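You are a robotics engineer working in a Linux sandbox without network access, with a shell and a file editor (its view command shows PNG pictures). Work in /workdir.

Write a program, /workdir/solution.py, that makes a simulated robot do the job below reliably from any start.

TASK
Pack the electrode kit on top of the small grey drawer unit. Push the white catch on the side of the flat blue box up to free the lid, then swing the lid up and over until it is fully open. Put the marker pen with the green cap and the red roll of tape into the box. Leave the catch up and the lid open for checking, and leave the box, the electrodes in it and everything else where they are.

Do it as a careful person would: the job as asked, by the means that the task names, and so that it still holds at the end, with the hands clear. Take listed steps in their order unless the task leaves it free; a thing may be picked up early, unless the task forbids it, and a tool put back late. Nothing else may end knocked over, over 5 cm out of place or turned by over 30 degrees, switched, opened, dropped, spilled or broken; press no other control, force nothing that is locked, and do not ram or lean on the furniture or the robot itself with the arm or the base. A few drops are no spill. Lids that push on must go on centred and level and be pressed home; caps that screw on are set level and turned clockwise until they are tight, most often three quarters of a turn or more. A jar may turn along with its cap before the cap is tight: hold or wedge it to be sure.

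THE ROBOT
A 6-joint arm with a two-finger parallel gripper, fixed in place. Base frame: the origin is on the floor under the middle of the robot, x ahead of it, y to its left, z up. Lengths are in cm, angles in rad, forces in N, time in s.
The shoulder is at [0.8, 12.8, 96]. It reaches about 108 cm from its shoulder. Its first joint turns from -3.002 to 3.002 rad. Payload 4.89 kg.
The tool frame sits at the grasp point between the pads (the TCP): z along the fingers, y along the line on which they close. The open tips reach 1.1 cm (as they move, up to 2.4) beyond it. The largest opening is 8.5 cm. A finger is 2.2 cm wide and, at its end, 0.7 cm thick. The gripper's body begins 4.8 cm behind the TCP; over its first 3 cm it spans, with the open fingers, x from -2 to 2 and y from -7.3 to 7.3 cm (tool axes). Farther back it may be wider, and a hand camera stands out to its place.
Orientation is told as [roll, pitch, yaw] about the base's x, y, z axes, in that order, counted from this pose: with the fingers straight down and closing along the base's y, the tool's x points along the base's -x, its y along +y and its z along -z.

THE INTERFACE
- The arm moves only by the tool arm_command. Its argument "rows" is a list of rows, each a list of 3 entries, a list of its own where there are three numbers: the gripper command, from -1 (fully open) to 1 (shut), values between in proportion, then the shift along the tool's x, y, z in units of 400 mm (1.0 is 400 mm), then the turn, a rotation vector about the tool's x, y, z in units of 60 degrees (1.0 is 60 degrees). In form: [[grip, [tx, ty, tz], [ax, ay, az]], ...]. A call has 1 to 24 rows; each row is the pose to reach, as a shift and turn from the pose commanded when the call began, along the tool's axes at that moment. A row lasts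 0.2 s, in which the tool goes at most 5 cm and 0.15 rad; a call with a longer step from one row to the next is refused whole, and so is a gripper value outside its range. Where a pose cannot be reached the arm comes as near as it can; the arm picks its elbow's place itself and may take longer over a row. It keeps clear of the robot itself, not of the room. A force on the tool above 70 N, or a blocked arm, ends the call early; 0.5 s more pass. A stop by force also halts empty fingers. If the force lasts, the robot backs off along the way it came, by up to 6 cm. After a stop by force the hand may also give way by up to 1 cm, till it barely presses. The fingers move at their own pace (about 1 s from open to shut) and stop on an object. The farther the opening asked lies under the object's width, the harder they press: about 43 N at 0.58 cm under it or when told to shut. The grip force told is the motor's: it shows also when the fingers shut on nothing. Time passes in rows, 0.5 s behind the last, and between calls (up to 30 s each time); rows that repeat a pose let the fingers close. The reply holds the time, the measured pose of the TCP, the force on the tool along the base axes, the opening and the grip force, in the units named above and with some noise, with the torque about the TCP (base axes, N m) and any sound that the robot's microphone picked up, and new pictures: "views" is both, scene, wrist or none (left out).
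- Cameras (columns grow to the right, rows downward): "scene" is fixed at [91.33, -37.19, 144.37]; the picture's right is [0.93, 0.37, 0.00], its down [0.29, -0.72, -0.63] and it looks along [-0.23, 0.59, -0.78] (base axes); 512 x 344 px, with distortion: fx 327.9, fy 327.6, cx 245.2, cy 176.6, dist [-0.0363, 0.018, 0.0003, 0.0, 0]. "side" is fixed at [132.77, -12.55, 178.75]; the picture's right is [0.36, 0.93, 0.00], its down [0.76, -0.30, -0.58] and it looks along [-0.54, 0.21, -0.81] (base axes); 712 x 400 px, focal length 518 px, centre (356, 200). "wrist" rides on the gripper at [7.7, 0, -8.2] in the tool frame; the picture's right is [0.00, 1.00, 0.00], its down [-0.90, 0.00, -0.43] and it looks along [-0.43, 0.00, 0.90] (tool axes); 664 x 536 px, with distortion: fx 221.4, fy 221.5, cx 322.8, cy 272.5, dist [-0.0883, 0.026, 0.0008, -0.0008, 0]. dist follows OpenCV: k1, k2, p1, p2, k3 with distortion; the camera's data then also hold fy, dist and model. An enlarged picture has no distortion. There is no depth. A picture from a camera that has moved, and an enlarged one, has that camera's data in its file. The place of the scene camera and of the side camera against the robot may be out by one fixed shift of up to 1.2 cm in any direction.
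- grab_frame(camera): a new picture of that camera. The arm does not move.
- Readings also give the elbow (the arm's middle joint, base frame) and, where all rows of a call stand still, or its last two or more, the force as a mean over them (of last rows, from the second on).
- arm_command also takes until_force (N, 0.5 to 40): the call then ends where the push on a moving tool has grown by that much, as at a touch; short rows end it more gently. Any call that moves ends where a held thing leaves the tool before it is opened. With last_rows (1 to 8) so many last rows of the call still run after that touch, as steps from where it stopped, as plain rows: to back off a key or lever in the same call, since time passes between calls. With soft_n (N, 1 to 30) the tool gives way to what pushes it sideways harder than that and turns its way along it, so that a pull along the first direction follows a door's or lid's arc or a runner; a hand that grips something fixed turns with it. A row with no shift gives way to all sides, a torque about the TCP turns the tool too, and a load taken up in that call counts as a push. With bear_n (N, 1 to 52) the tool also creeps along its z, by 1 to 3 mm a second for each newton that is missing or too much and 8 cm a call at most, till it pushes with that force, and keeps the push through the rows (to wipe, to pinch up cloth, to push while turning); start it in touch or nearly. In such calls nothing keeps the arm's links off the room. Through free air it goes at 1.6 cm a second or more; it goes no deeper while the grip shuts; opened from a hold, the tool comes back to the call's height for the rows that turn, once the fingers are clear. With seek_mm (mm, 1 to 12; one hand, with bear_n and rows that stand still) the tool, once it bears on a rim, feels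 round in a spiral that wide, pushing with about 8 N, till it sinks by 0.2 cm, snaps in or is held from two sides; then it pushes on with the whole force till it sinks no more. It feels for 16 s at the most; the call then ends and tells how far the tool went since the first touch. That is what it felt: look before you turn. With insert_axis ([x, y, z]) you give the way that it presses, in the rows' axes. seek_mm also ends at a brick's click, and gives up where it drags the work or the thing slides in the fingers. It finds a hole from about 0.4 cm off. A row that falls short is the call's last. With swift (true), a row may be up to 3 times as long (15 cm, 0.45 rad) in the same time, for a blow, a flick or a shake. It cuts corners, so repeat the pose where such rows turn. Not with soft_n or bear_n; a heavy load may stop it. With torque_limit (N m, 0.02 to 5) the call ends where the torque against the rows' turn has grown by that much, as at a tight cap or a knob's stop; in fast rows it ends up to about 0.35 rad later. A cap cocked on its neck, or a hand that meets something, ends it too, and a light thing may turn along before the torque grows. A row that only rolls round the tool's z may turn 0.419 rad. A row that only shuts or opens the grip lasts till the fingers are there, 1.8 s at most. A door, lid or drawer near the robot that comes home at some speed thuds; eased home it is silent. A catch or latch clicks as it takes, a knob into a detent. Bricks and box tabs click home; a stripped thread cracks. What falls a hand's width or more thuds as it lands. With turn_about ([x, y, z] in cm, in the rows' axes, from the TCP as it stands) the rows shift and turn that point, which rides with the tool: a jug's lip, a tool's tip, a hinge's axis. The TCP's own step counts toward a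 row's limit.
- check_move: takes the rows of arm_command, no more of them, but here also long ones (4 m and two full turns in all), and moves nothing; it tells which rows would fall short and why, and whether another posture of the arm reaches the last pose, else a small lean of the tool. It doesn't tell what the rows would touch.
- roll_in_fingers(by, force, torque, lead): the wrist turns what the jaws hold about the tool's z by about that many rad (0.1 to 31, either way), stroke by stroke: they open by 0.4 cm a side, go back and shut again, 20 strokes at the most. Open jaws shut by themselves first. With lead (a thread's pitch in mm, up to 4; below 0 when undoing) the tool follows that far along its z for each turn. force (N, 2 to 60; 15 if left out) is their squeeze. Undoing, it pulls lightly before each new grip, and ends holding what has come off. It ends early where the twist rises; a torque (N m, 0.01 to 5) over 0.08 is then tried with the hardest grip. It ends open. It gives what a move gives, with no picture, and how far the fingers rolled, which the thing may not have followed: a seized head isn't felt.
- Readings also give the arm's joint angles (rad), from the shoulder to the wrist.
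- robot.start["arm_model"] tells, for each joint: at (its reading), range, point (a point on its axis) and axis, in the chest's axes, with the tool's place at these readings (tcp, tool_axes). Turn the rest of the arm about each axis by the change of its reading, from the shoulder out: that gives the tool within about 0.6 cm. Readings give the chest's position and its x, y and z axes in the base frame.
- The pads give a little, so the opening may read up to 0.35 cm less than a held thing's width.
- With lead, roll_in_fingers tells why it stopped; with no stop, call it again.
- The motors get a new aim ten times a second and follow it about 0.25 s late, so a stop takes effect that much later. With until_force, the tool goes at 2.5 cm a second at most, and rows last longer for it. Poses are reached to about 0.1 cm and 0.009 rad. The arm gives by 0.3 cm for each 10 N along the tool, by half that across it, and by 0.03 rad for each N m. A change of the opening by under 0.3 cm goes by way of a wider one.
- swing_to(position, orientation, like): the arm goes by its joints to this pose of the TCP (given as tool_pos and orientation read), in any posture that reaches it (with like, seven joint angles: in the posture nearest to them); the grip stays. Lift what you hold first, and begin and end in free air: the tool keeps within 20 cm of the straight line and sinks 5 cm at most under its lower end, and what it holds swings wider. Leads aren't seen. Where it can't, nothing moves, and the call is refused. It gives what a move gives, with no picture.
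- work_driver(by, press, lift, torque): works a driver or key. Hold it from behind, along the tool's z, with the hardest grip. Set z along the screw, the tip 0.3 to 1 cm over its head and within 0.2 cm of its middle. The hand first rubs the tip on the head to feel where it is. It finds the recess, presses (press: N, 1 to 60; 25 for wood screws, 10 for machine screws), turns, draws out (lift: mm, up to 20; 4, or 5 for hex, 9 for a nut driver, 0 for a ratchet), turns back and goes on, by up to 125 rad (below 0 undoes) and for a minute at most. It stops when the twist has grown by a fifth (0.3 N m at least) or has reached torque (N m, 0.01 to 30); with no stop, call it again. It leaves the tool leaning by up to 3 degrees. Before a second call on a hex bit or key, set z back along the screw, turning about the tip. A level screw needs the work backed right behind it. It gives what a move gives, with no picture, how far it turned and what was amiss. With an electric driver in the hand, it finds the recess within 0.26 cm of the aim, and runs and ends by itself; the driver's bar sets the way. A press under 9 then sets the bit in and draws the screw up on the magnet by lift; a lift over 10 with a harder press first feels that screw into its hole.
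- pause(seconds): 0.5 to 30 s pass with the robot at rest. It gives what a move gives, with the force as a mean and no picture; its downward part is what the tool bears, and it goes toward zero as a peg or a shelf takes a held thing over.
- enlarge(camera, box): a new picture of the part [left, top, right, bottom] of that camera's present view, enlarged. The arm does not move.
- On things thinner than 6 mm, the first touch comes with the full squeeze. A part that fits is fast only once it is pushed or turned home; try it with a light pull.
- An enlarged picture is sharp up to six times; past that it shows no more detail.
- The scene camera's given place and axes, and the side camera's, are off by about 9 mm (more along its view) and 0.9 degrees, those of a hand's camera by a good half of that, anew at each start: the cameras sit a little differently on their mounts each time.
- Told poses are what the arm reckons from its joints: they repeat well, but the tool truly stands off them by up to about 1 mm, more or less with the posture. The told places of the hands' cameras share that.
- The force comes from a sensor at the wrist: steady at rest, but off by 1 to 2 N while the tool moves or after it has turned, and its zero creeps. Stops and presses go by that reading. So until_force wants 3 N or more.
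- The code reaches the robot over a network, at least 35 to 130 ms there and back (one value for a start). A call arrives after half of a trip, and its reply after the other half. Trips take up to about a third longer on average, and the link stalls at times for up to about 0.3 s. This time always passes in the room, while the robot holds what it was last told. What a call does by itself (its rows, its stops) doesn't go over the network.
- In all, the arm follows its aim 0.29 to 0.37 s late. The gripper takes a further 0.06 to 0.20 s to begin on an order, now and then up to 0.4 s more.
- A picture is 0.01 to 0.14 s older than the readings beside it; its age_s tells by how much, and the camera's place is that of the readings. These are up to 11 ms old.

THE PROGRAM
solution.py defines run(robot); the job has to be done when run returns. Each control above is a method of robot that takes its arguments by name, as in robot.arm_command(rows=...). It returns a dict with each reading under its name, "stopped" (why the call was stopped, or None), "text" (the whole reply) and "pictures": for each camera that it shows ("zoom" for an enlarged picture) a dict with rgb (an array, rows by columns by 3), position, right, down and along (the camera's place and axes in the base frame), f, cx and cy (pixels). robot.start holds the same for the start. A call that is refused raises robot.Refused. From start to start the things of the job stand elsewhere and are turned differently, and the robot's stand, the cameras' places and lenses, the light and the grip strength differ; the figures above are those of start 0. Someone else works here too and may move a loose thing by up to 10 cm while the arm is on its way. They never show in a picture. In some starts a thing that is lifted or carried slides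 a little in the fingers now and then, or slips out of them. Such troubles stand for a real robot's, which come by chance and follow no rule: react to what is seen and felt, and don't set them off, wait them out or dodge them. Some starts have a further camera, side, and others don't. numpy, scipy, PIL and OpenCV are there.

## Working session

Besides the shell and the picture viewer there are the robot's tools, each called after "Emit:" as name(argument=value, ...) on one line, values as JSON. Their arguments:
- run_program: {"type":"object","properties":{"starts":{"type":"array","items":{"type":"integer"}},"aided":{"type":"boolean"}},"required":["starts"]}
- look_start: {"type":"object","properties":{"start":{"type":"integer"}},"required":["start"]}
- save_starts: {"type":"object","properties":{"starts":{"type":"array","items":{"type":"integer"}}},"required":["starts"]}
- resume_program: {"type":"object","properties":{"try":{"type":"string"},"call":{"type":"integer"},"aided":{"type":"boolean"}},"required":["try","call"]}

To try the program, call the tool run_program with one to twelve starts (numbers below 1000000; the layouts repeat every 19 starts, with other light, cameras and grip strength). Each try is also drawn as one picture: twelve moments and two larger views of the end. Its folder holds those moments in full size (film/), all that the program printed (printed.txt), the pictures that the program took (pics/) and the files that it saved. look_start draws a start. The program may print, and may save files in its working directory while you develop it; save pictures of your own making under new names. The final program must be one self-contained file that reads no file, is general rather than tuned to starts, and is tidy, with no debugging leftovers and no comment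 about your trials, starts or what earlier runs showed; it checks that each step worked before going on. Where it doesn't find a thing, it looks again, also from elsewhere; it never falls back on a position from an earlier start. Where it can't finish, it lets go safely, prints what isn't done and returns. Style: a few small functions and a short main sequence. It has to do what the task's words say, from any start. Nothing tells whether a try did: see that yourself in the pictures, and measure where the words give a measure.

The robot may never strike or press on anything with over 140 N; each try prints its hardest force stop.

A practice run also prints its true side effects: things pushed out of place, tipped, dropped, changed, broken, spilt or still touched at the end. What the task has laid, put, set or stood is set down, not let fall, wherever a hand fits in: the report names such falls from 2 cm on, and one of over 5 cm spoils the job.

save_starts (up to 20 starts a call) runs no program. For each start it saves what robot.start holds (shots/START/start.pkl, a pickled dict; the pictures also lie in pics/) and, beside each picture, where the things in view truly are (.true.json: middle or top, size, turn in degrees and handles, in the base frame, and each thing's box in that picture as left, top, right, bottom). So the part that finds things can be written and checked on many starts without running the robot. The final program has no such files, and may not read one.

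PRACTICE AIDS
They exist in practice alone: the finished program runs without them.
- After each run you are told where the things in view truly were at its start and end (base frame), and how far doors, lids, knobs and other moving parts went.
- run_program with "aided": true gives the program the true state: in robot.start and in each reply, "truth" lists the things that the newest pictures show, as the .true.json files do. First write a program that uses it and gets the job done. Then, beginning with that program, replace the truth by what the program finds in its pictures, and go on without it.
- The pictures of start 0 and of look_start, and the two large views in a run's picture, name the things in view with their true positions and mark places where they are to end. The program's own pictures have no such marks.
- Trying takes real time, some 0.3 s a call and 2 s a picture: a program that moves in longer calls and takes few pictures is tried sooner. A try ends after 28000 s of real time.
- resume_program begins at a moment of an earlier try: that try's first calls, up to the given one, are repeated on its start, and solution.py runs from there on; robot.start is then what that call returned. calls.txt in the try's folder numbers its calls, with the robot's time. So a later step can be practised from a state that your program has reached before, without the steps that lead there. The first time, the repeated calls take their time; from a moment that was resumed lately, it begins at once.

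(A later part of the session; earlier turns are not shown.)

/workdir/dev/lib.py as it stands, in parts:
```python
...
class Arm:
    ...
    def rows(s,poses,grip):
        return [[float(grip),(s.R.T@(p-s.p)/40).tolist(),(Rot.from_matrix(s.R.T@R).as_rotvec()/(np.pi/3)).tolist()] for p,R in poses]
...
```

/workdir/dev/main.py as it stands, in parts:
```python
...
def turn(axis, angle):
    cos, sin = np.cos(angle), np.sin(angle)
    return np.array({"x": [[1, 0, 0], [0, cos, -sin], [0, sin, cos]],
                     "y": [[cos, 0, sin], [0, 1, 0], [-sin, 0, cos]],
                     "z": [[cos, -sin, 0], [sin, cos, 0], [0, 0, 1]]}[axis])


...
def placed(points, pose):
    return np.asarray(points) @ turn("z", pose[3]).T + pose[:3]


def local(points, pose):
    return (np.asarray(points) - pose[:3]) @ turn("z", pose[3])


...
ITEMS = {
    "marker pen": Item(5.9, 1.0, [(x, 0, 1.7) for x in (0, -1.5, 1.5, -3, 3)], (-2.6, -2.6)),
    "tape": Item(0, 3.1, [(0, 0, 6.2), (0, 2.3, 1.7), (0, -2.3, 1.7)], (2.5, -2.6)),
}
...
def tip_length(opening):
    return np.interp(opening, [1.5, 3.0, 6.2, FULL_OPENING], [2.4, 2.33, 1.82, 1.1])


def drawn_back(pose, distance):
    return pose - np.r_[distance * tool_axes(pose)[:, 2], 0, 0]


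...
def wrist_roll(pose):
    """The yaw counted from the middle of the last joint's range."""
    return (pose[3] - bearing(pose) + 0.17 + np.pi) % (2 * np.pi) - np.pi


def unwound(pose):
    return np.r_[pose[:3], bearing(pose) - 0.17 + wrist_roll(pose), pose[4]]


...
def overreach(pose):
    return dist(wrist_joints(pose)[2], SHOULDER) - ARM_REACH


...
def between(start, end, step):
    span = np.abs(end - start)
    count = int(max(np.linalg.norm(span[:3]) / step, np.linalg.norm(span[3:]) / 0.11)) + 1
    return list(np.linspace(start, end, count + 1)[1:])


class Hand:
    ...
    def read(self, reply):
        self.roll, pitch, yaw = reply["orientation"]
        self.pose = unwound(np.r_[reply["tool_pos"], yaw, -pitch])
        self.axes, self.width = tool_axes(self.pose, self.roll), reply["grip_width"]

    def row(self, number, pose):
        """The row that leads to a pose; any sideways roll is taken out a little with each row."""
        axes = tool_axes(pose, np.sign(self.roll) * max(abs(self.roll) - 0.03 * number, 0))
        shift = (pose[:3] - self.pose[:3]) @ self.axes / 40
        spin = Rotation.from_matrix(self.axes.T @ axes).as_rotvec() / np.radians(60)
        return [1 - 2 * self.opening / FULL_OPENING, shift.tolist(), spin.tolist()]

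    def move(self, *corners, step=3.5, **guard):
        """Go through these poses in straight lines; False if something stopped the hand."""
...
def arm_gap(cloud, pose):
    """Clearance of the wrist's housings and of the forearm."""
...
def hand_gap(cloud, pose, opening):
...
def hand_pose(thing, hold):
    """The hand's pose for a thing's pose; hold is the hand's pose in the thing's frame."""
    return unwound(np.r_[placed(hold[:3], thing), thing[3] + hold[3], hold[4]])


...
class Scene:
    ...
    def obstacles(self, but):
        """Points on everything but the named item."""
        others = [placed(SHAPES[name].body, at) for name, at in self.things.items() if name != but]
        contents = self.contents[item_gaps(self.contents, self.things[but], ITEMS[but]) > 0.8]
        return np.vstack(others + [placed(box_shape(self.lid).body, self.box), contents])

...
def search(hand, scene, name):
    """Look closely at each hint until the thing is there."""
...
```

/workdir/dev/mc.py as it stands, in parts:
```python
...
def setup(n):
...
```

Emit:
run_program(starts=[10,3,86,79,83,94], aided=true)

```text
start 10: the program ran to its end; ended at 172 s after 71 calls; force stops 0; side effects: none; picture: runs/020_start10/film.png
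truly, at the start (base frame, cm): electrode box catch middle [56.5, -45.9, 65.6], turned to -0.0 degrees (shut 0.0, open 90.0); electrode box lid middle [57.2, -55.8, 64.6], turned to -0.0 degrees (shut 0.0, open 105.0); marker pen middle [48.4, -37.1, 60.9], turned -84.0 degrees; electrode box middle [56.7, -55.3, 62.5], turned 45.0 degrees; insulating tape middle [48.3, -80.5, 60.9], turned 152.0 degrees; lid middle [43.1, -70.0, 70.6], turned -135.0 degrees
truly, at the end (base frame, cm): electrode box catch middle [56.7, -46.0, 65.6], turned to 88.5 degrees (shut 0.0, open 90.0); electrode box lid middle [64.3, -62.8, 71.4], turned to 105.0 degrees (shut 0.0, open 105.0); marker pen middle [54.1, -56.5, 61.3], turned -134.0 degrees; electrode box middle [57.0, -55.7, 62.5], turned 46.0 degrees; insulating tape middle [57.6, -59.6, 61.3], turned 175.0 degrees; lid middle [43.1, -70.0, 70.6], turned -135.0 degrees; snap electrode middle [61.8, -51.7, 60.8], turned 46.0 degrees; snap electrode middle [59.4, -49.6, 60.8], turned 46.0 degrees; snap electrode middle [64.2, -53.7, 60.8], turned 46.0 degrees; snap electrode middle [61.5, -48.5, 60.8], turned 46.0 degrees; snap electrode middle [63.9, -50.5, 60.8], turned 46.0 degrees; snap electrode middle [66.3, -52.6, 60.8], turned 46.0 degrees; washing soda tub middle [43.1, -70.0, 65.4], turned -135.0 degrees; stapler arm middle [67.1, -77.0, 64.1], turned to -0.0 degrees (shut 0.0, open 9.0); stapler middle [67.2, -77.1, 61.6], turned 135.0 degrees; top drawer unit drawer middle [46.9, -56.8, 50.3], slid to 0.0 (shut 0.0, open 45.5)
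truly, parts that move: electrode box catch turns from 0 (shut) to 90 (open) degrees: -0 at the start, -0 to 88.5 on the way, 88.5 at the end; electrode box lid turns from 0 (shut) to 105 (open) degrees: -0 at the start, -0 to 105 on the way, 105 at the end; stapler arm turns from 0 (shut) to 9 (open) degrees: -0 at the start, -0 to -0 on the way, -0 at the end; top drawer unit drawer slides from 0 (shut) to 455 (open) mm: 0 at the start, 0 to 0 on the way, 0 at the end; middle drawer unit drawer slides from 0 (shut) to 455 (open) mm: 0 at the start, 0 to 0 on the way, 0 at the end
Done: the catch and the lid are open; the marker pen and the tape are in the box.

start 3: the program ran to its end; ended at 181 s after 72 calls; force stops 0; side effects: none; picture: runs/020_start3/film.png
truly, at the start (base frame, cm): electrode box catch middle [75.2, 33.0, 65.6], turned to -0.0 degrees (shut 0.0, open 90.0); electrode box lid middle [76.2, 23.2, 64.6], turned to -0.0 degrees (shut 0.0, open 105.0); marker pen middle [59.0, 7.1, 60.9], turned -45.0 degrees; electrode box middle [75.7, 23.7, 62.5], turned 47.0 degrees; insulating tape middle [97.4, 8.6, 60.9], turned 153.0 degrees
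truly, at the end (base frame, cm): electrode box catch middle [75.5, 33.1, 65.6], turned to 88.5 degrees (shut 0.0, open 90.0); electrode box lid middle [83.6, 16.6, 71.4], turned to 105.0 degrees (shut 0.0, open 105.0); marker pen middle [73.0, 23.0, 61.3], turned -133.0 degrees; electrode box middle [76.1, 23.4, 62.5], turned 48.0 degrees; insulating tape middle [76.4, 19.6, 61.3], turned -176.0 degrees; snap electrode middle [80.7, 27.6, 60.8], turned 48.0 degrees; snap electrode middle [78.3, 29.5, 60.8], turned 48.0 degrees; snap electrode middle [83.1, 25.6, 60.8], turned 48.0 degrees; snap electrode middle [80.3, 30.7, 60.8], turned 48.0 degrees; snap electrode middle [82.8, 28.8, 60.8], turned 48.0 degrees; snap electrode middle [85.2, 26.8, 60.8], turned 48.0 degrees; stapler arm middle [97.4, 23.9, 64.1], turned to -0.0 degrees (shut 0.0, open 9.0); lid middle [90.4, -0.1, 70.6], turned -45.0 degrees; stapler middle [97.5, 24.0, 61.6], turned -135.0 degrees; washing soda tub middle [90.4, -0.1, 65.4], turned -45.0 degrees; top drawer unit drawer middle [81.5, 8.0, 50.3], slid to 0.0 (shut 0.0, open 45.5)
truly, parts that move: electrode box catch turns from 0 (shut) to 90 (open) degrees: -0 at the start, -0 to 88.5 on the way, 88.5 at the end; electrode box lid turns from 0 (shut) to 105 (open) degrees: -0 at the start, -0 to 105 on the way, 105 at the end; stapler arm turns from 0 (shut) to 9 (open) degrees: -0 at the start, -0 to -0 on the way, -0 at the end; top drawer unit drawer slides from 0 (shut) to 455 (open) mm: 0 at the start, 0 to 0 on the way, 0 at the end; middle drawer unit drawer slides from 0 (shut) to 455 (open) mm: 0 at the start, 0 to 0 on the way, 0 at the end
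Done: the catch and the lid are open; the marker pen and the tape are in the box.

start 86: the program ran to its end; ended at 208 s after 84 calls; force stops 0; side effects: none; picture: runs/020_start86/film.png
truly, at the start (base frame, cm): electrode box catch middle [56.5, -45.9, 65.6], turned to -0.0 degrees (shut 0.0, open 90.0); electrode box lid middle [57.2, -55.8, 64.6], turned to -0.0 degrees (shut 0.0, open 105.0); marker pen middle [48.4, -37.1, 60.9], turned -84.0 degrees; electrode box middle [56.7, -55.3, 62.5], turned 45.0 degrees; insulating tape middle [48.3, -80.5, 60.9], turned 152.0 degrees
truly, at the end (base frame, cm): electrode box catch middle [56.8, -45.9, 65.6], turned to 89.5 degrees (shut 0.0, open 90.0); electrode box lid middle [64.3, -62.7, 71.4], turned to 105.0 degrees (shut 0.0, open 105.0); marker pen middle [53.8, -56.0, 61.3], turned -135.0 degrees; electrode box middle [57.1, -55.6, 62.5], turned 45.0 degrees; insulating tape middle [57.7, -59.5, 61.3], turned 177.0 degrees; lid middle [43.1, -70.0, 70.6], turned -135.0 degrees; snap electrode middle [61.9, -51.6, 60.8], turned 45.0 degrees; snap electrode middle [59.5, -49.5, 60.8], turned 45.0 degrees; snap electrode middle [64.2, -53.6, 60.8], turned 45.0 degrees; snap electrode middle [61.6, -48.4, 60.8], turned 45.0 degrees; snap electrode middle [64.0, -50.4, 60.8], turned 45.0 degrees; snap electrode middle [66.3, -52.5, 60.8], turned 45.0 degrees; washing soda tub middle [43.1, -70.0, 65.4], turned -135.0 degrees; stapler arm middle [67.1, -77.0, 64.1], turned to -0.0 degrees (shut 0.0, open 9.0); stapler middle [67.2, -77.1, 61.6], turned 135.0 degrees; top drawer unit drawer middle [46.9, -56.8, 50.3], slid to 0.0 (shut 0.0, open 45.5)
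truly, parts that move: electrode box catch turns from 0 (shut) to 90 (open) degrees: -0 at the start, -0 to 89.5 on the way, 89.5 at the end; electrode box lid turns from 0 (shut) to 105 (open) degrees: -0 at the start, -0 to 105 on the way, 105 at the end; stapler arm turns from 0 (shut) to 9 (open) degrees: -0 at the start, -0 to -0 on the way, -0 at the end; top drawer unit drawer slides from 0 (shut) to 455 (open) mm: 0 at the start, 0 to 0 on the way, 0 at the end; middle drawer unit drawer slides from 0 (shut) to 455 (open) mm: 0 at the start, 0 to 0 on the way, 0 at the end
Done: the catch and the lid are open; the marker pen and the tape are in the box.

start 79: the program ran to its end; ended at 293 s after 122 calls; force stops 0; side effects: none; picture: runs/020_start79/film.png
truly, at the start (base frame, cm): electrode box catch middle [75.2, 33.0, 65.6], turned to -0.0 degrees (shut 0.0, open 90.0); electrode box lid middle [76.2, 23.2, 64.6], turned to -0.0 degrees (shut 0.0, open 105.0); marker pen middle [59.0, 7.1, 60.9], turned -45.0 degrees; electrode box middle [75.7, 23.7, 62.5], turned 47.0 degrees; insulating tape middle [97.4, 8.6, 60.9], turned 153.0 degrees
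truly, at the end (base frame, cm): electrode box catch middle [75.5, 32.8, 65.6], turned to 88.4 degrees (shut 0.0, open 90.0); electrode box lid middle [83.6, 16.3, 71.4], turned to 105.0 degrees (shut 0.0, open 105.0); marker pen middle [73.0, 22.4, 61.3], turned -132.0 degrees; electrode box middle [76.1, 23.2, 62.5], turned 47.0 degrees; insulating tape middle [106.8, 10.0, 60.9], turned 156.0 degrees; snap electrode middle [80.8, 27.3, 60.8], turned 47.0 degrees; snap electrode middle [78.3, 29.3, 60.8], turned 47.0 degrees; snap electrode middle [83.2, 25.4, 60.8], turned 47.0 degrees; snap electrode middle [80.4, 30.5, 60.8], turned 47.0 degrees; snap electrode middle [82.8, 28.5, 60.8], turned 47.0 degrees; snap electrode middle [85.3, 26.6, 60.8], turned 47.0 degrees; lid middle [90.4, -0.1, 70.6], turned -45.0 degrees; stapler arm middle [97.4, 23.9, 64.1], turned to -0.0 degrees (shut 0.0, open 9.0); stapler middle [97.5, 24.0, 61.6], turned -135.0 degrees; washing soda tub middle [90.4, -0.1, 65.4], turned -45.0 degrees; top drawer unit drawer middle [81.5, 8.0, 50.3], slid to 0.0 (shut 0.0, open 45.5)
truly, parts that move: electrode box catch turns from 0 (shut) to 90 (open) degrees: -0 at the start, -0 to 88.4 on the way, 88.4 at the end; electrode box lid turns from 0 (shut) to 105 (open) degrees: -0 at the start, -0 to 105 on the way, 105 at the end; stapler arm turns from 0 (shut) to 9 (open) degrees: -0 at the start, -0 to -0 on the way, -0 at the end; top drawer unit drawer slides from 0 (shut) to 455 (open) mm: 0 at the start, 0 to 0 on the way, 0 at the end; middle drawer unit drawer slides from 0 (shut) to 455 (open) mm: 0 at the start, 0 to 0 on the way, 0 at the end
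Not done: the tape is not in the box.

start 83: the program ran to its end; ended at 204 s after 84 calls; force stops 0; side effects: none; picture: runs/020_start83/film.png
truly, at the start (base frame, cm): electrode box catch middle [73.1, 11.0, 65.6], turned to -0.0 degrees (shut 0.0, open 90.0); electrode box lid middle [81.8, 15.8, 64.6], turned to -0.0 degrees (shut 0.0, open 105.0); marker pen middle [62.5, 4.1, 60.9], turned 104.0 degrees; electrode box middle [81.5, 15.2, 62.5], turned 160.0 degrees; insulating tape middle [92.3, -11.5, 60.9], turned 2.0 degrees
truly, at the end (base frame, cm): electrode box catch middle [73.2, 11.4, 65.6], turned to 88.3 degrees (shut 0.0, open 90.0); electrode box lid middle [85.2, 25.3, 71.4], turned to 105.0 degrees (shut 0.0, open 105.0); marker pen middle [83.6, 13.2, 61.3], turned 161.0 degrees; electrode box middle [81.9, 15.8, 62.5], turned 161.0 degrees; insulating tape middle [85.4, 17.9, 61.3], turned 147.0 degrees; lid middle [97.0, -0.6, 70.6], turned -45.0 degrees; snap electrode middle [76.2, 18.4, 60.8], turned 161.0 degrees; snap electrode middle [75.4, 15.4, 60.8], turned 161.0 degrees; snap electrode middle [77.0, 21.4, 60.8], turned 161.0 degrees; snap electrode middle [73.4, 16.8, 60.8], turned 161.0 degrees; snap electrode middle [74.2, 19.8, 60.8], turned 161.0 degrees; snap electrode middle [75.1, 22.8, 60.8], turned 161.0 degrees; washing soda tub middle [97.0, -0.6, 65.4], turned -45.0 degrees; stapler arm middle [104.0, 23.4, 64.1], turned to -0.0 degrees (shut 0.0, open 9.0); stapler middle [104.1, 23.5, 61.6], turned -135.0 degrees; top drawer unit drawer middle [85.0, 4.4, 50.3], slid to 0.0 (shut 0.0, open 45.5)
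truly, parts that move: electrode box catch turns from 0 (shut) to 90 (open) degrees: -0 at the start, -0 to 88.3 on the way, 88.3 at the end; electrode box lid turns from 0 (shut) to 105 (open) degrees: -0 at the start, -0 to 105 on the way, 105 at the end; stapler arm turns from 0 (shut) to 9 (open) degrees: -0 at the start, -0 to -0 on the way, -0 at the end; top drawer unit drawer slides from 0 (shut) to 455 (open) mm: 0 at the start, 0 to 0 on the way, 0 at the end; middle drawer unit drawer slides from 0 (shut) to 455 (open) mm: 0 at the start, 0 to 0 on the way, 0 at the end; left supply cupboard door turns from 0 (shut) to 108 (open) degrees: 0 at the start, 0 to 0 on the way, 0 at the end
Done: the catch and the lid are open; the marker pen and the tape are in the box.

start 94: the program ran to its end; ended at 166 s after 72 calls; force stops 0; side effects: none; picture: runs/020_start94/film.png
truly, at the start (base frame, cm): electrode box catch middle [78.8, 21.9, 65.6], turned to -0.0 degrees (shut 0.0, open 90.0); electrode box lid middle [77.4, 12.1, 64.6], turned to -0.0 degrees (shut 0.0, open 105.0); marker pen middle [66.7, -2.2, 60.9], turned 131.0 degrees; electrode box middle [77.1, 12.7, 62.5], turned 33.0 degrees; insulating tape middle [82.7, -14.8, 60.9], turned -31.0 degrees
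truly, at the end (base frame, cm): electrode box catch middle [79.1, 21.7, 65.6], turned to 88.6 degrees (shut 0.0, open 90.0); electrode box lid middle [83.0, 3.7, 71.4], turned to 105.0 degrees (shut 0.0, open 105.0); marker pen middle [74.0, 12.4, 61.3], turned -146.0 degrees; electrode box middle [77.4, 12.1, 62.5], turned 34.0 degrees; insulating tape middle [77.0, 7.9, 61.3], turned -71.0 degrees; snap electrode middle [82.9, 15.1, 60.8], turned 34.0 degrees; snap electrode middle [81.0, 17.6, 60.8], turned 34.0 degrees; snap electrode middle [84.8, 12.6, 60.8], turned 34.0 degrees; snap electrode middle [83.3, 18.2, 60.8], turned 34.0 degrees; snap electrode middle [85.2, 15.8, 60.8], turned 34.0 degrees; snap electrode middle [87.1, 13.3, 60.8], turned 34.0 degrees; lid middle [94.0, -8.5, 70.6], turned -45.0 degrees; stapler arm middle [101.0, 15.5, 64.1], turned to -0.0 degrees (shut 0.0, open 9.0); stapler middle [101.1, 15.6, 61.6], turned -135.0 degrees; washing soda tub middle [94.0, -8.5, 65.4], turned -45.0 degrees; top drawer unit drawer middle [85.0, 4.4, 50.3], slid to 0.0 (shut 0.0, open 45.5)
truly, parts that move: electrode box catch turns from 0 (shut) to 90 (open) degrees: -0 at the start, -0 to 88.6 on the way, 88.6 at the end; electrode box lid turns from 0 (shut) to 105 (open) degrees: -0 at the start, -0 to 105 on the way, 105 at the end; stapler arm turns from 0 (shut) to 9 (open) degrees: -0 at the start, -0 to -0 on the way, -0 at the end; top drawer unit drawer slides from 0 (shut) to 455 (open) mm: 0 at the start, 0 to 0 on the way, 0 at the end; middle drawer unit drawer slides from 0 (shut) to 455 (open) mm: 0 at the start, 0 to 0 on the way, 0 at the end; left supply cupboard door turns from 0 (shut) to 108 (open) degrees: 0 at the start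, 0 to 0 on the way, 0 at the end
Done: the catch and the lid are open; the marker pen and the tape are in the box.
```

```bash
cd /workdir; grep -n "choose_hold\|search\|TRUTH insul" runs/020_start79/log.txt | head -12; cd dev; cat > t79.py <<'E'
from mc import *
np.set_printoptions(suppress=True,linewidth=150,precision=1)
main.LEANS=np.radians([s*a for a in (14,21,28,35,42,49) for s in (1,-1)])
for xy in [(106.8,10),(104,9),(102,12),(103,4),(105,15)]:
    sc,unit,room=setup(3); sc.things['marker pen']=np.r_[placed([-2.6,-2.6,0],sc.box),sc.box[3]+np.pi/2]
    sc.things['tape'][:2]=xy; cloud=sc.obstacles('tape'); rows=[]
    item=ITEMS['tape']
    for (x,y,w),yaw,lean in product(item.grips,np.radians(range(0,360,10)),main.LEANS):
        tips=np.r_[turn("z",yaw)@[x,y,0.3+1.1*abs(np.sin(lean))],yaw,lean]; hold=drawn_back(tips,tip_length(w)); p=hand_pose(sc.things['tape'],hold)
        if overreach(p)<1.5 and abs(wrist_roll(p))<2.85:
            rows.append((hand_gap(cloud,p,w+0.7),arm_gap(cloud,p),hand_gap(room,p,w),overreach(p),overreach(drawn_back(p,25)),w,np.degrees(lean),np.degrees(wrist_roll(p))))
    rows.sort(reverse=True); print(xy,np.round(local([*xy,0],unit)[:2]),len(rows))
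    for r in rows[:6]: print('   ',np.array(r))
E
OMP_NUM_THREADS=1 python3 t79.py
```

```text
61:search ['marker pen'] True 0.5s
62:choose_hold ['marker pen'] [[0.0, 0.0, 2.69, 0.0, 0.0], 1.7, 1.6] 0.1s
97:search ['tape'] True 1.2s
98:choose_hold ['tape'] [[0.65, -2.28, 2.89, 3.67, -0.24], 1.7, 1.6] 0.8s
103:      TRUTH insulating tape [104.6, 9.7, 60.9] 155.0 0
105:      TRUTH insulating tape [107.1, 10.1, 60.9] 155.0 0
123:search ['tape'] True 0.9s
124:choose_hold ['tape'] [[-1.5, 2.07, 2.93, 3.32, -0.49], 1.7, 1.6] 0.4s
145:search ['tape'] True 0.9s
146:choose_hold ['tape'] None 0.4s
159:search ['tape'] True 0.8s
160:choose_hold ['tape'] [[1.04, 2.34, 2.93, 2.27, -0.49], 1.7, 1.6] 0.4s
(106.8, 10) [16. 19.] 159
    [   1.5    2.4    5.2    1.3  -10.1    6.2  -28.  -142.4]
    [   1.3    2.6    3.7    1.   -11.3    1.7  -28.  -151.3]
    [   1.1    2.     7.1    0.4   -9.3    1.7  -28.  -133.2]
    [   0.9    0.9    5.8    0.6  -12.     6.2  -28.  -152.5]
    [   0.9    2.6    5.3    1.3   -6.3    1.7  -28.  -123. ]
    [   0.9    0.9    4.7    0.3  -12.8    1.7  -28.  -161.3]
(104, 9) [15. 17.] 296
    [   1.9    2.5    8.2    1.2   -3.2    1.7  -14.  -133. ]
    [   1.6    1.6    8.4    1.    -4.1    1.7  -14.  -143.2]
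    [ 1.2  1.3  7.   1.1 -4.7  1.7 14.  -1. ]
    [   0.8    0.8    8.6    1.    -4.6    1.7  -14.  -153.3]
    [  0.7   0.7   8.2   1.1  -4.4   1.7  14.  -11.1]
    [   0.6    2.8    4.1    1.1   -6.9    1.7  -21.  -140.9]
(102, 12) [12. 17.] 370
    [   2.1    2.3    7.4    1.4   -3.7    1.7  -14.  -142.7]
    [   1.8    2.3    9.4    0.4   -2.2    1.7  -14.  -114.4]
    [   1.6    3.5    8.7    1.1   -0.3    1.7  -14.  -104.2]
    [   1.3    1.3    8.7    1.    -3.5    6.2  -14.  -133.8]
    [   1.3    1.3    9.1   -0.2   -3.8    1.7  -14.  -124.6]
    [   1.3    1.3    7.8    0.7   -4.9    1.7  -14.  -152.6]
(103, 4) [18. 12.] 374
    [  1.1   1.1   7.5   1.4  -4.2   1.7  14.  -10.8]
    [ 0.7  1.2  7.   0.7 -5.2  1.7 14.  -0.8]
    [ 0.   1.6  6.3  0.7 -5.   6.2 14.  -9.6]
    [ 0.   2.9  1.5  1.4 -4.   1.7 14.  31.8]
    [   0.     2.9    1.5    1.4   -4.     1.7  -14.  -148.2]
    [ 0.   2.6  5.7 -0.4 -5.9  1.7 14.  29.4]
(105, 15) [12. 22.] 207
    [   1.8    1.8    7.4    1.1   -5.     1.7  -28.  -115.6]
    [   1.     2.1    7.3    0.5  -11.9    1.7  -35.  -133.9]
    [   1.     2.2    7.4    0.8   -9.5    6.2  -35.  -125. ]
    [   0.6    1.9    7.     0.2   -7.3    1.7  -35.  -115.5]
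    [   0.5    0.5    9.2   -0.5  -13.4    6.2  -35.  -135.1]
    [   0.4    0.4    8.    -0.8  -15.3    1.7  -35.  -143.9]
```

View /workdir/runs/020_start79/film.png

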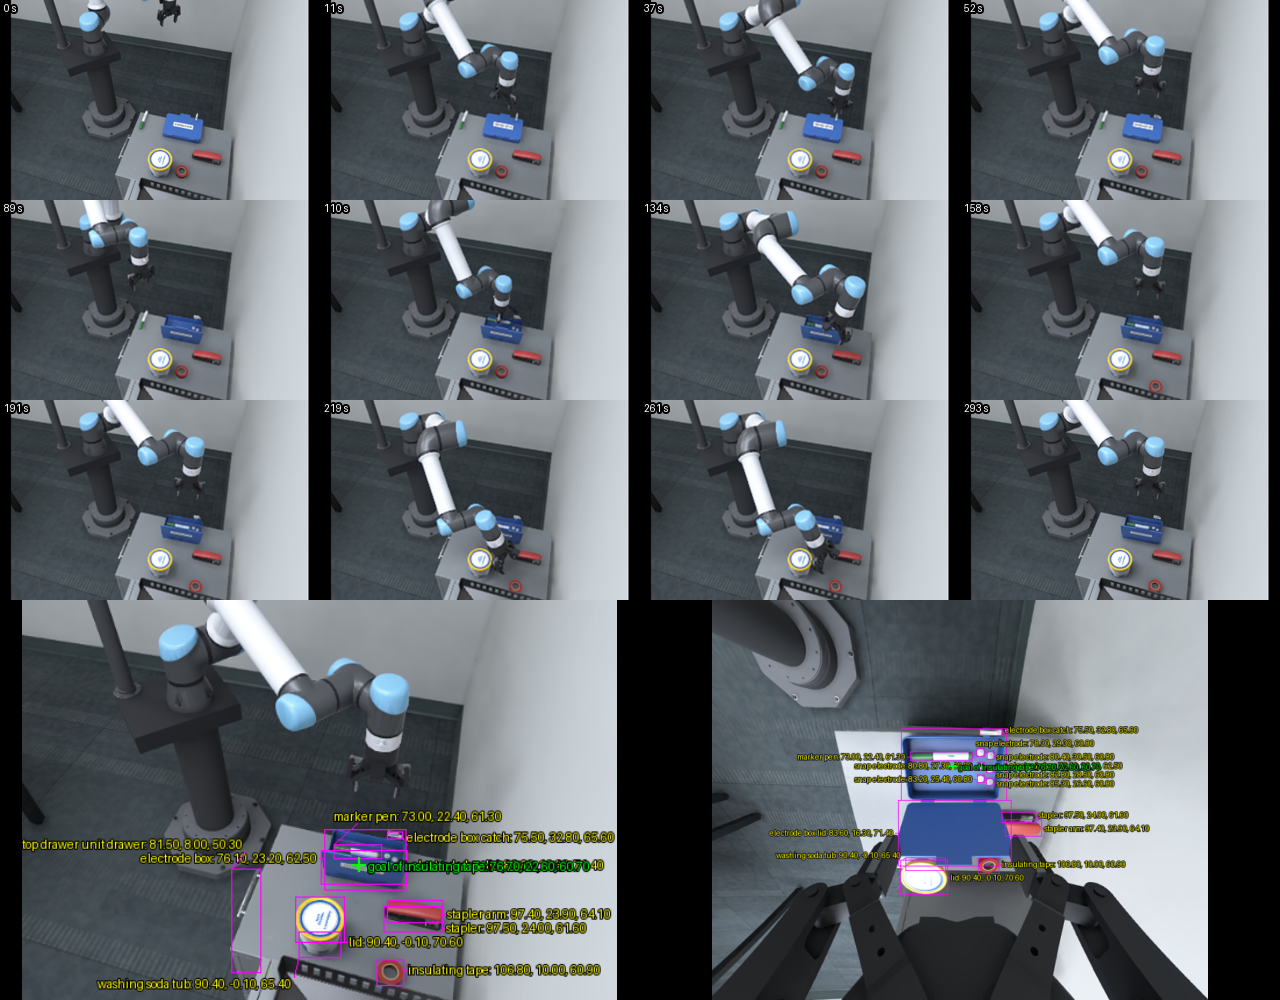

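```bash
cd /workdir; sed -n '97,400p' runs/020_start79/log.txt | grep -v "find blue\|find green\|find yellow\|find red 288" | cut -c1-220
```

```text
search ['tape'] True 1.2s
choose_hold ['tape'] [[0.65, -2.28, 2.89, 3.67, -0.24], 1.7, 1.6] 0.8s
    #55 t134.3 n17 [94.15, 14.17, 85.08] [0.242, 1.716] F[-2.7, -1.1, -17.3] w8.53  
    #56 t139.6 n15 [94.66, 11.62, 74.61] [0.242, 1.714] F[-0.1, 0.3, 0.1] w8.53 7 
   find red 48 0.95 [97.37, 8.51, 60.07, 6.82] 0.3s
    #58 t141.7 n1 [94.66, 11.63, 74.61] [0.242, 1.714] F[0.0, 0.2, 0.2] w3.27  
      TRUTH insulating tape [104.6, 9.7, 60.9] 155.0 0
    #59 t143.0 n3 [94.77, 10.18, 68.74] [0.248, 1.712] F[-0.1, 0.1, 0.2] w3.27  
      TRUTH insulating tape [107.1, 10.1, 60.9] 155.0 0
    #60 t146.3 n13 [95.03, 8.77, 62.96] [0.243, 1.714] F[-0.3, 0.1, 0.2] w3.27 6 
    #61 t147.8 n1 [95.03, 8.77, 62.96] [0.243, 1.714] F[-0.4, 0.2, 0.0] w0.0  
    #62 t149.3 n1 [95.03, 8.77, 62.96] [0.243, 1.714] F[-0.4, 0.5, 0.1] w3.27  
pick ['tape'] False 0.4s
    #63 t151.6 n8 [94.21, 14.22, 85.07] [0.243, 1.712] F[-0.3, 0.2, -0.7] w3.27  
    #64 t157.1 n24 [75.99, 23.11, 90.09] [0.0, -0.735] F[2.0, 0.4, 10.9] w8.53  
    #65 t157.9 n1 [76.04, 23.22, 90.11] [0.0, -0.735] F[2.0, 0.4, 10.8] w8.53  
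   find red 48 0.79 [107.2, 9.99, 60.07, 259.06] 0.3s
look_at_box [76.84, 22.61, 60.07, 317.55] lid 102 catch 90 contents 543  
    #67 t163.1 n10 [95.32, 8.8, 90.04] [0.005, 0.085] F[1.2, 0.2, 6.9] w8.53  
   find red 48 0.9 [107.11, 10.07, 60.07, 18.92] 0.3s
search ['tape'] True 0.9s
choose_hold ['tape'] [[-1.5, 2.07, 2.93, 3.32, -0.49], 1.7, 1.6] 0.4s
    #69 t169.9 n24 [94.86, 6.21, 85.62] [0.435, -2.318] F[2.1, 1.0, 17.3] w8.53  
    #70 t171.4 n4 [94.68, 5.85, 85.09] [0.492, -2.637] F[1.9, 0.8, 17.2] w8.53  
    #71 t177.5 n18 [100.06, 8.78, 73.55] [0.487, -2.639] F[-0.2, -0.1, 0.4] w8.53 7 
   find red 48 0.94 [107.1, 10.08, 60.07, 97.3] 0.2s
    #73 t179.5 n1 [100.06, 8.77, 73.56] [0.487, -2.639] F[0.0, -0.6, 0.0] w3.32  
    #74 t180.8 n3 [102.53, 10.22, 68.25] [0.487, -2.639] F[-0.4, 0.2, -0.1] w3.32  
    #75 t183.5 n13 [104.31, 11.19, 64.46] [0.484, -2.632] F[0.4, 0.3, 1.3] w3.32 6 ["stopped in row 11: the force on the tool changed by as much as was asked; the commanded pose now lies on the row's line, as far along a
pick ['tape'] False 0.4s
    #76 t185.8 n8 [94.83, 5.85, 85.02] [0.485, -2.634] F[0.2, 0.1, -0.4] w3.32  
    #77 t190.5 n20 [76.08, 23.28, 90.07] [0.0, -0.743] F[0.3, -0.7, -6.7] w8.53  
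   find red 48 0.79 [107.15, 9.98, 60.07, 48.05] 0.3s
look_at_box [76.7, 22.51, 60.07, 318.04] lid 102 catch 88 contents 546  
    #79 t195.3 n10 [95.37, 8.86, 90.05] [0.0, 0.098] F[-1.1, -0.7, -10.5] w8.53  
   find red 48 0.91 [107.08, 10.05, 60.07, 71.95] 0.3s
search ['tape'] True 0.9s
choose_hold ['tape'] None 0.4s
    #81 t197.8 n2 [95.36, 8.89, 90.05] [0.0, 0.096] F[-1.0, -1.1, -10.6] w8.53  
    #82 t200.5 n10 [75.95, 23.15, 90.02] [0.002, -0.733] F[-0.5, -0.6, -6.6] w8.53  
   find red 48 0.79 [107.14, 9.99, 60.07, 133.32] 0.2s
look_at_box [76.82, 22.65, 60.07, 317.07] lid 102 catch 90 contents 548  
    #84 t205.0 n10 [95.35, 8.91, 90.13] [0.001, 0.094] F[-1.4, -0.8, -10.6] w8.53  
   find red 48 0.9 [107.05, 10.04, 60.07, 78.21] 0.3s
search ['tape'] True 0.8s
choose_hold ['tape'] [[1.04, 2.34, 2.93, 2.27, -0.49], 1.7, 1.6] 0.4s
    #86 t211.7 n24 [94.58, 6.36, 85.69] [0.437, -2.332] F[-0.1, 0.4, -0.4] w8.53  
    #87 t213.2 n4 [94.71, 5.96, 85.07] [0.485, -2.655] F[0.1, 0.2, 0.2] w8.53  
    #88 t219.3 n18 [99.97, 8.86, 73.54] [0.489, -2.643] F[0.1, -0.5, 0.2] w8.53 7 
   find red 48 0.94 [107.08, 10.06, 60.07, 122.12] 0.2s
    #90 t221.2 n1 [99.98, 8.86, 73.54] [0.489, -2.641] F[-0.2, -0.6, 0.1] w3.27  
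    #91 t222.6 n3 [102.51, 10.21, 68.28] [0.489, -2.649] F[0.2, -0.4, 0.1] w3.27  
      TRUTH insulating tape [107.3, 10.1, 60.9] 155.0 0
    #92 t225.5 n13 [104.62, 11.3, 64.48] [0.485, -2.651] F[0.7, 0.3, 2.4] w3.27 6 ["stopped in row 12: the force on the tool changed by as much as was asked; the commanded pose now lies on the row's line, as far along as
pick ['tape'] False 0.3s
      TRUTH insulating tape [107.0, 10.1, 60.9] 155.0 0
    #93 t227.8 n8 [94.89, 6.05, 84.93] [0.485, -2.653] F[-0.1, 0.3, -0.4] w3.27  
    #94 t232.5 n20 [76.05, 23.3, 90.02] [0.002, -0.749] F[0.2, -0.6, -6.3] w8.53  
   find red 48 0.79 [107.09, 10.0, 60.07, 294.33] 0.1s
look_at_box [76.76, 22.53, 60.07, 317.63] lid 102 catch 90 contents 542  
    #96 t236.9 n10 [95.23, 8.9, 90.13] [-0.002, 0.096] F[-1.4, -0.7, -10.8] w8.53  
   find red 48 0.9 [107.02, 10.0, 60.07, 56.64] 0.3s
search ['tape'] True 0.7s
choose_hold ['tape'] None 0.3s
    #98 t239.0 n2 [95.23, 8.91, 90.1] [-0.002, 0.098] F[-0.8, -0.5, -10.7] w8.53  
    #99 t241.7 n10 [76.15, 23.26, 90.14] [0.0, -0.743] F[-0.4, -0.8, -6.6] w8.53  
   find red 48 0.8 [107.13, 9.97, 60.07, 324.87] 0.2s
look_at_box [76.78, 22.57, 60.07, 317.31] lid 102 catch 90 contents 568  
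    #101 t246.6 n10 [95.22, 8.89, 90.01] [0.007, 0.091] F[-0.8, -0.5, -10.4] w8.53  
   find red 48 0.9 [107.04, 10.0, 60.07, 38.5] 0.2s
search ['tape'] True 0.7s
choose_hold ['tape'] [[-0.71, 2.46, 2.93, 2.97, -0.49], 1.7, 1.6] 0.2s
    #103 t253.0 n24 [94.69, 6.19, 85.66] [0.434, -2.323] F[0.3, 0.4, -0.5] w8.53  
    #104 t254.5 n4 [94.65, 5.86, 85.03] [0.489, -2.646] F[-0.4, 0.3, 0.2] w8.53  
    #105 t260.7 n18 [99.99, 8.82, 73.61] [0.489, -2.646] F[0.1, 0.1, 0.5] w8.53 7 
   find red 48 0.93 [107.02, 10.03, 60.07, 67.52] 0.2s
    #107 t262.6 n1 [100.0, 8.81, 73.59] [0.489, -2.646] F[0.0, -0.3, 0.0] w3.35  
    #108 t263.9 n3 [102.39, 10.2, 68.24] [0.489, -2.646] F[-0.3, -0.1, -0.1] w3.35  
      TRUTH insulating tape [106.8, 10.0, 60.9] 156.0 0
    #109 t266.8 n13 [104.43, 11.2, 64.23] [0.487, -2.646] F[0.0, 0.0, -1.0] w3.35 6 ["stopped in row 12: the force on the tool changed by as much as was asked; the commanded pose now lies on the row's line, as far along 
pick ['tape'] False 0.3s
    #110 t269.1 n8 [94.66, 5.86, 85.13] [0.489, -2.646] F[-0.3, 0.0, -0.2] w3.35  
    #111 t274.6 n20 [76.02, 23.16, 90.1] [0.002, -0.738] F[-0.1, -0.7, -7.0] w8.53  
   find red 48 0.78 [106.91, 9.84, 60.07, 348.85] 0.1s
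look_at_box [76.8, 22.56, 60.07, 317.48] lid 102 catch 90 contents 543  
    #113 t278.9 n10 [95.37, 8.68, 90.03] [0.005, 0.091] F[-0.8, -1.2, -10.7] w8.53  
   find red 48 0.9 [106.84, 9.93, 60.07, 348.46] 0.2s
search ['tape'] True 0.7s
choose_hold ['tape'] None 0.2s
    #115 t280.9 n2 [95.36, 8.73, 90.12] [0.0, 0.089] F[-0.9, -0.8, -11.0] w8.53  
    #116 t283.6 n10 [76.03, 23.21, 90.02] [-0.005, -0.742] F[0.2, -0.9, -6.5] w8.53  
   find red 48 0.76 [106.95, 9.85, 60.07, 198.93] 0.2s
look_at_box [76.8, 22.58, 60.07, 317.39] lid 102 catch 90 contents 549  
    #118 t287.8 n10 [95.4, 8.81, 89.97] [0.009, 0.094] F[-0.7, -1.0, -10.6] w8.53  
   find red 48 0.91 [106.84, 9.91, 60.07, 318.87] 0.3s
search ['tape'] True 0.7s
choose_hold ['tape'] None 0.3s
    #120 t289.9 n2 [95.14, 8.78, 89.96] [0.007, 0.092] F[-0.7, -1.4, -10.7] w8.53  
    #121 t292.6 n10 [76.03, 23.27, 90.01] [-0.005, -0.741] F[0.1, -0.8, -6.7] w8.53  
   find red 48 0.76 [106.93, 9.84, 60.07, 71.42] 0.2s
look_at_box [76.72, 22.48, 60.07, 318.01] lid 102 catch 88 contents 535  
```

```bash
cd /workdir; python3 - <<'E'
import re,glob
from collections import defaultdict
for f in sorted(glob.glob('runs/0[12]*_start*/log.txt')):
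    big=[]
    for l in open(f):
        m=re.search(r'#(\d+) .* F\[([-\d.]+), ([-\d.]+), ([-\d.]+)\]',l)
        if m and max(abs(float(x)) for x in m.groups()[1:])>5: big.append((m[1],m[4]))
    if len(big)>1: print(f,big[:14])
E
sed -n '1,97p' runs/020_start79/log.txt | grep "#" | cut -c1-130
```

```text
runs/010_start3/log.txt [('8', '2.4'), ('21', '2.9'), ('22', '2.0'), ('23', '1.1'), ('49', '2.9'), ('51', '4.7'), ('52', '5.1')]
runs/011_start11/log.txt [('8', '-8.2'), ('12', '6.9'), ('16', '-5.4'), ('18', '-5.2'), ('22', '-6.4'), ('23', '-6.9'), ('32', '7.9'), ('34', '11.4'), ('36', '11.5'), ('37', '11.1'), ('47', '-10.1'), ('53', '-5.1'), ('54', '-5.2'), ('57', '-8.0')]
runs/011_start15/log.txt [('47', '-5.6'), ('57', '-6.0'), ('59', '-5.7')]
runs/011_start3/log.txt [('8', '2.6'), ('21', '2.9'), ('22', '2.9'), ('23', '2.8'), ('49', '2.6'), ('51', '6.1'), ('52', '5.5'), ('54', '5.9'), ('55', '6.1'), ('66', '-4.9'), ('67', '-5.8')]
runs/012_start16/log.txt [('34', '5.7'), ('36', '5.4'), ('37', '5.4'), ('48', '-5.2')]
runs/012_start17/log.txt [('34', '3.9'), ('36', '3.6'), ('37', '4.4')]
runs/012_start18/log.txt [('8', '-5.1'), ('22', '-5.9'), ('23', '-6.6'), ('41', '-5.4'), ('43', '-5.7'), ('48', '5.5')]
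runs/012_start22/log.txt [('8', '-0.4'), ('21', '-1.1'), ('22', '-1.3'), ('23', '-1.3'), ('50', '-1.5'), ('52', '-3.0'), ('53', '-2.6'), ('55', '-2.7'), ('56', '-2.5'), ('61', '1.4'), ('62', '1.2'), ('64', '1.0'), ('66', '-0.1'), ('68', '0.0')]
runs/012_start33/log.txt [('8', '4.7'), ('12', '-3.9'), ('16', '-2.7'), ('18', '-3.1'), ('21', '6.2'), ('22', '5.5'), ('23', '4.4'), ('32', '1.3'), ('42', '3.8'), ('44', '3.8'), ('49', '-5.7'), ('56', '-3.2')]
runs/013_start22/log.txt [('8', '-0.6'), ('21', '-1.3'), ('22', '-1.6'), ('23', '-1.7'), ('53', '-1.3'), ('55', '-1.5'), ('60', '0.9'), ('64', '0.3'), ('66', '0.6'), ('67', '0.6')]
runs/013_start52/log.txt [('39', '-5.1'), ('47', '-6.1')]
runs/014_start57/log.txt [('34', '0.2'), ('36', '0.1'), ('37', '0.5')]
runs/014_start61/log.txt [('8', '0.6'), ('34', '-2.4'), ('36', '-2.9'), ('37', '-2.9'), ('48', '-0.2')]
runs/014_start64/log.txt [('34', '-0.6'), ('36', '-0.5'), ('37', '-0.8')]
runs/014_start65/log.txt [('8', '-6.1'), ('22', '-5.5'), ('23', '-5.5'), ('34', '-7.4'), ('36', '-7.5'), ('37', '-7.3'), ('48', '5.4')]
runs/015_start1/log.txt [('56', '6.2'), ('72', '12.7'), ('73', '12.7'), ('125', '-5.4'), ('126', '-5.4'), ('188', '-6.0'), ('251', '-5.6'), ('252', '-5.6'), ('315', '-5.1'), ('440', '-5.8')]
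runs/016_start18/log.txt [('8', '-5.3'), ('21', '-5.6'), ('22', '-5.9'), ('23', '-6.3'), ('68', '-6.8'), ('70', '-6.6'), ('72', '-6.4'), ('73', '-6.6'), ('92', '-6.2'), ('105', '-6.6'), ('107', '-6.2'), ('119', '5.9'), ('124', '-6.1'), ('131', '-8.6')]
runs/016_start3/log.txt [('8', '2.5'), ('21', '2.6'), ('22', '2.2'), ('23', '2.1'), ('60', '2.2'), ('66', '-3.4'), ('82', '-4.7'), ('83', '-4.2'), ('85', '-2.8'), ('87', '-2.6'), ('88', '-4.5'), ('90', '-2.2'), ('96', '-3.1'), ('101', '-4.2')]
runs/016_start8/log.txt [('42', '-2.3'), ('62', '-2.6'), ('66', '-2.9'), ('68', '-2.5'), ('69', '-2.6')]
runs/017_start15/log.txt [('46', '-5.3'), ('51', '-5.5')]
runs/017_start16/log.txt [('34', '5.2'), ('36', '5.4'), ('37', '5.1')]
runs/018_start3/log.txt [('8', '2.7'), ('21', '4.1'), ('22', '3.8'), ('23', '2.3'), ('49', '4.4'), ('51', '4.2'), ('54', '4.7'), ('56', '4.5'), ('59', '3.9'), ('61', '4.1'), ('64', '4.2'), ('66', '4.8'), ('69', '4.0'), ('71', '3.7')]
runs/020_start3/log.txt [('8', '2.6'), ('22', '2.8'), ('23', '2.3'), ('24', '1.7'), ('51', '1.8'), ('53', '3.6'), ('55', '5.6'), ('70', '-3.4'), ('71', '-4.8')]
runs/020_start79/log.txt [('8', '-7.4'), ('12', '6.0'), ('22', '-7.6'), ('23', '-8.1'), ('24', '-8.0'), ('45', '5.5'), ('51', '-6.1'), ('53', '-10.4'), ('55', '-17.3'), ('64', '10.9'), ('65', '10.8'), ('67', '6.9'), ('69', '17.3'), ('70', '17.2')]
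runs/020_start83/log.txt [('8', '5.1'), ('35', '-5.4'), ('37', '-9.8'), ('68', '-5.1'), ('76', '6.8'), ('77', '8.4')]
    #4 t5.3 n18 [77.67, 23.35, 95.96] [0.005, 0.293] F[-0.7, 0.2, -1.5] w8.53  
    #6 t7.1 n4 [80.22, 24.47, 88.95] [-0.001, 0.293] F[-0.7, -0.2, -1.4] w8.53  
    #8 t10.7 n14 [72.25, 24.74, 79.83] [0.001, 1.696] F[-1.3, -0.7, -7.4] w8.53  
    #10 t14.5 n15 [68.73, 20.96, 79.94] [-0.545, 0.297] F[0.6, -0.9, -2.5] w8.53  
    #12 t18.3 n15 [73.7, 19.73, 79.83] [0.002, -1.103] F[0.2, 0.4, 6.0] w8.53  
    #14 t22.4 n16 [76.34, 23.06, 98.08] [0.002, 0.29] F[-0.8, 0.0, -1.7] w8.53  
    #16 t26.5 n12 [75.6, 23.76, 90.11] [0.003, -0.747] F[0.4, 0.3, 4.3] w8.53  
    #18 t30.7 n6 [75.25, 33.08, 85.02] [-0.003, -0.759] F[0.1, -0.1, 3.8] w2.81  
    #19 t36.7 n18 [75.2, 33.02, 72.17] [-0.003, -0.759] F[-0.2, 0.0, 0.4] w2.81 7 
    #20 t39.4 n10 [75.15, 33.09, 68.15] [0.007, -0.75] F[0.0, 0.0, -0.2] w2.81 6 
    #21 t40.9 n1 [75.15, 33.09, 68.15] [0.007, -0.75] F[0.2, 0.2, 0.3] w0.49  
    #22 t44.8 n16 [75.18, 33.1, 68.15] [-0.001, 0.796] F[-0.6, -0.3, -7.6] w0.49 25 
    #23 t46.1 n1 [75.19, 33.09, 68.15] [-0.001, 0.796] F[-1.2, -0.5, -8.1] w2.19  
    #24 t48.0 n6 [75.16, 33.03, 85.11] [0.002, 0.796] F[-1.2, -0.3, -8.0] w2.19  
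    #25 t52.0 n17 [75.7, 23.76, 90.07] [-0.002, -0.751] F[0.0, 0.3, -0.4] w8.48  
    #27 t55.9 n9 [58.24, 39.68, 85.05] [-0.613, -0.74] F[1.7, -1.5, -1.5] w0.0  
    #28 t64.2 n24 [66.22, 32.17, 69.43] [-0.609, -0.747] F[-0.4, 0.2, 0.1] w0.0 7 
    #29 t66.0 n4 [67.32, 31.28, 67.57] [-0.611, -0.751] F[-0.1, -0.3, -0.6] w0.0 7 
    #30 t69.0 n11 [69.2, 29.58, 63.87] [-0.611, -0.74] F[0.0, 0.1, -0.2] w0.0 5 
    #31 t80.5 n24 [82.04, 17.62, 78.69] [-0.609, -0.747] F[-0.1, -0.1, -0.2] w0.0 12 
    #32 t82.0 n4 [78.74, 20.7, 85.04] [-0.611, -0.74] F[0.3, -0.7, -0.3] w0.0  
    #33 t84.2 n8 [75.68, 23.52, 90.09] [-0.002, -0.745] F[-0.7, 1.1, 1.3] w8.48  
    #35 t88.7 n10 [59.05, 7.06, 90.09] [0.0, 0.122] F[-1.5, 0.8, -3.3] w8.48  
    #37 t92.2 n11 [58.96, 7.18, 85.04] [0.005, -0.793] F[-0.9, 0.9, 1.9] w8.48  
    #38 t97.3 n14 [58.91, 7.13, 74.74] [-0.002, -0.791] F[0.1, 0.2, 0.4] w8.48 7 
    #40 t99.2 n1 [58.91, 7.13, 74.75] [-0.002, -0.791] F[0.2, 0.3, 0.4] w3.32  
    #41 t100.5 n3 [59.04, 7.08, 68.78] [-0.002, -0.791] F[0.3, 0.2, 0.1] w3.32  
    #42 t104.0 n14 [59.06, 7.11, 62.76] [-0.002, -0.791] F[0.1, -0.1, 0.1] w3.32 6 
    #43 t105.5 n1 [59.06, 7.11, 62.76] [-0.002, -0.782] F[0.2, 0.0, 0.1] w1.65  
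    #45 t110.5 n19 [73.14, 22.28, 67.85] [-0.002, -2.306] F[0.8, 0.4, 5.5] w1.65  
    #47 t113.0 n8 [72.99, 22.34, 64.36] [-0.002, -2.306] F[0.1, 0.0, -0.5] w1.65 4 
    #48 t115.9 n13 [73.04, 22.28, 63.19] [0.003, -2.305] F[-0.3, 0.0, 0.1] w1.65 4 ["stopped in row 12: the force on the tool chan
    #49 t117.0 n1 [73.04, 22.28, 63.17] [0.003, -2.305] F[-0.2, -0.1, -0.3] w2.35  
    #50 t119.3 n8 [72.95, 22.32, 85.06] [0.005, -2.306] F[0.0, 0.1, -0.6] w2.35  
    #51 t123.4 n17 [76.0, 23.24, 90.04] [0.004, -0.729] F[-1.4, -0.4, -6.1] w8.53  
    #53 t128.2 n10 [95.34, 8.33, 90.12] [0.0, 0.087] F[-1.6, -0.5, -10.4] w8.53  
```

```bash
cd /workdir; cat > dev/reach_test.py <<'E'


def run(robot):
    global pulled_in
    hand = Hand(robot)
    pulled_in = lambda pose: pose
    for yaw, lean in ((0.0, 0.49), (-2.6, -0.49), (0.1, 0.25), (1.7, -0.24)):
        pose = np.r_[80, 25, 88, yaw, lean]
        hand.move(pose)
        for want in (-1, 0, 0.3, 0.6, 0.8, 1.0, 1.3):
            while overreach(pose) < want:
                pose = pose + [0.02, 0.005, 0, 0, 0, ]
            rows = [hand.row(k, p) for k, p in enumerate(between(hand.pose, unwound(pose), 2) + [pose], 1)]
            r = robot.arm_command(rows=rows); hand.read(r)
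            print(yaw, lean, want, np.round(hand.pose - unwound(pose), 2), r["joint angles"][3], r["stopped"], [l for l in r["text"].split("\n") if "short" in l or "reach" in l])
        hand.move(np.r_[80, 25, 88, yaw, lean])
E
cat dev/main.py dev/reach_test.py > solution.py
```

```text
(no output)
```

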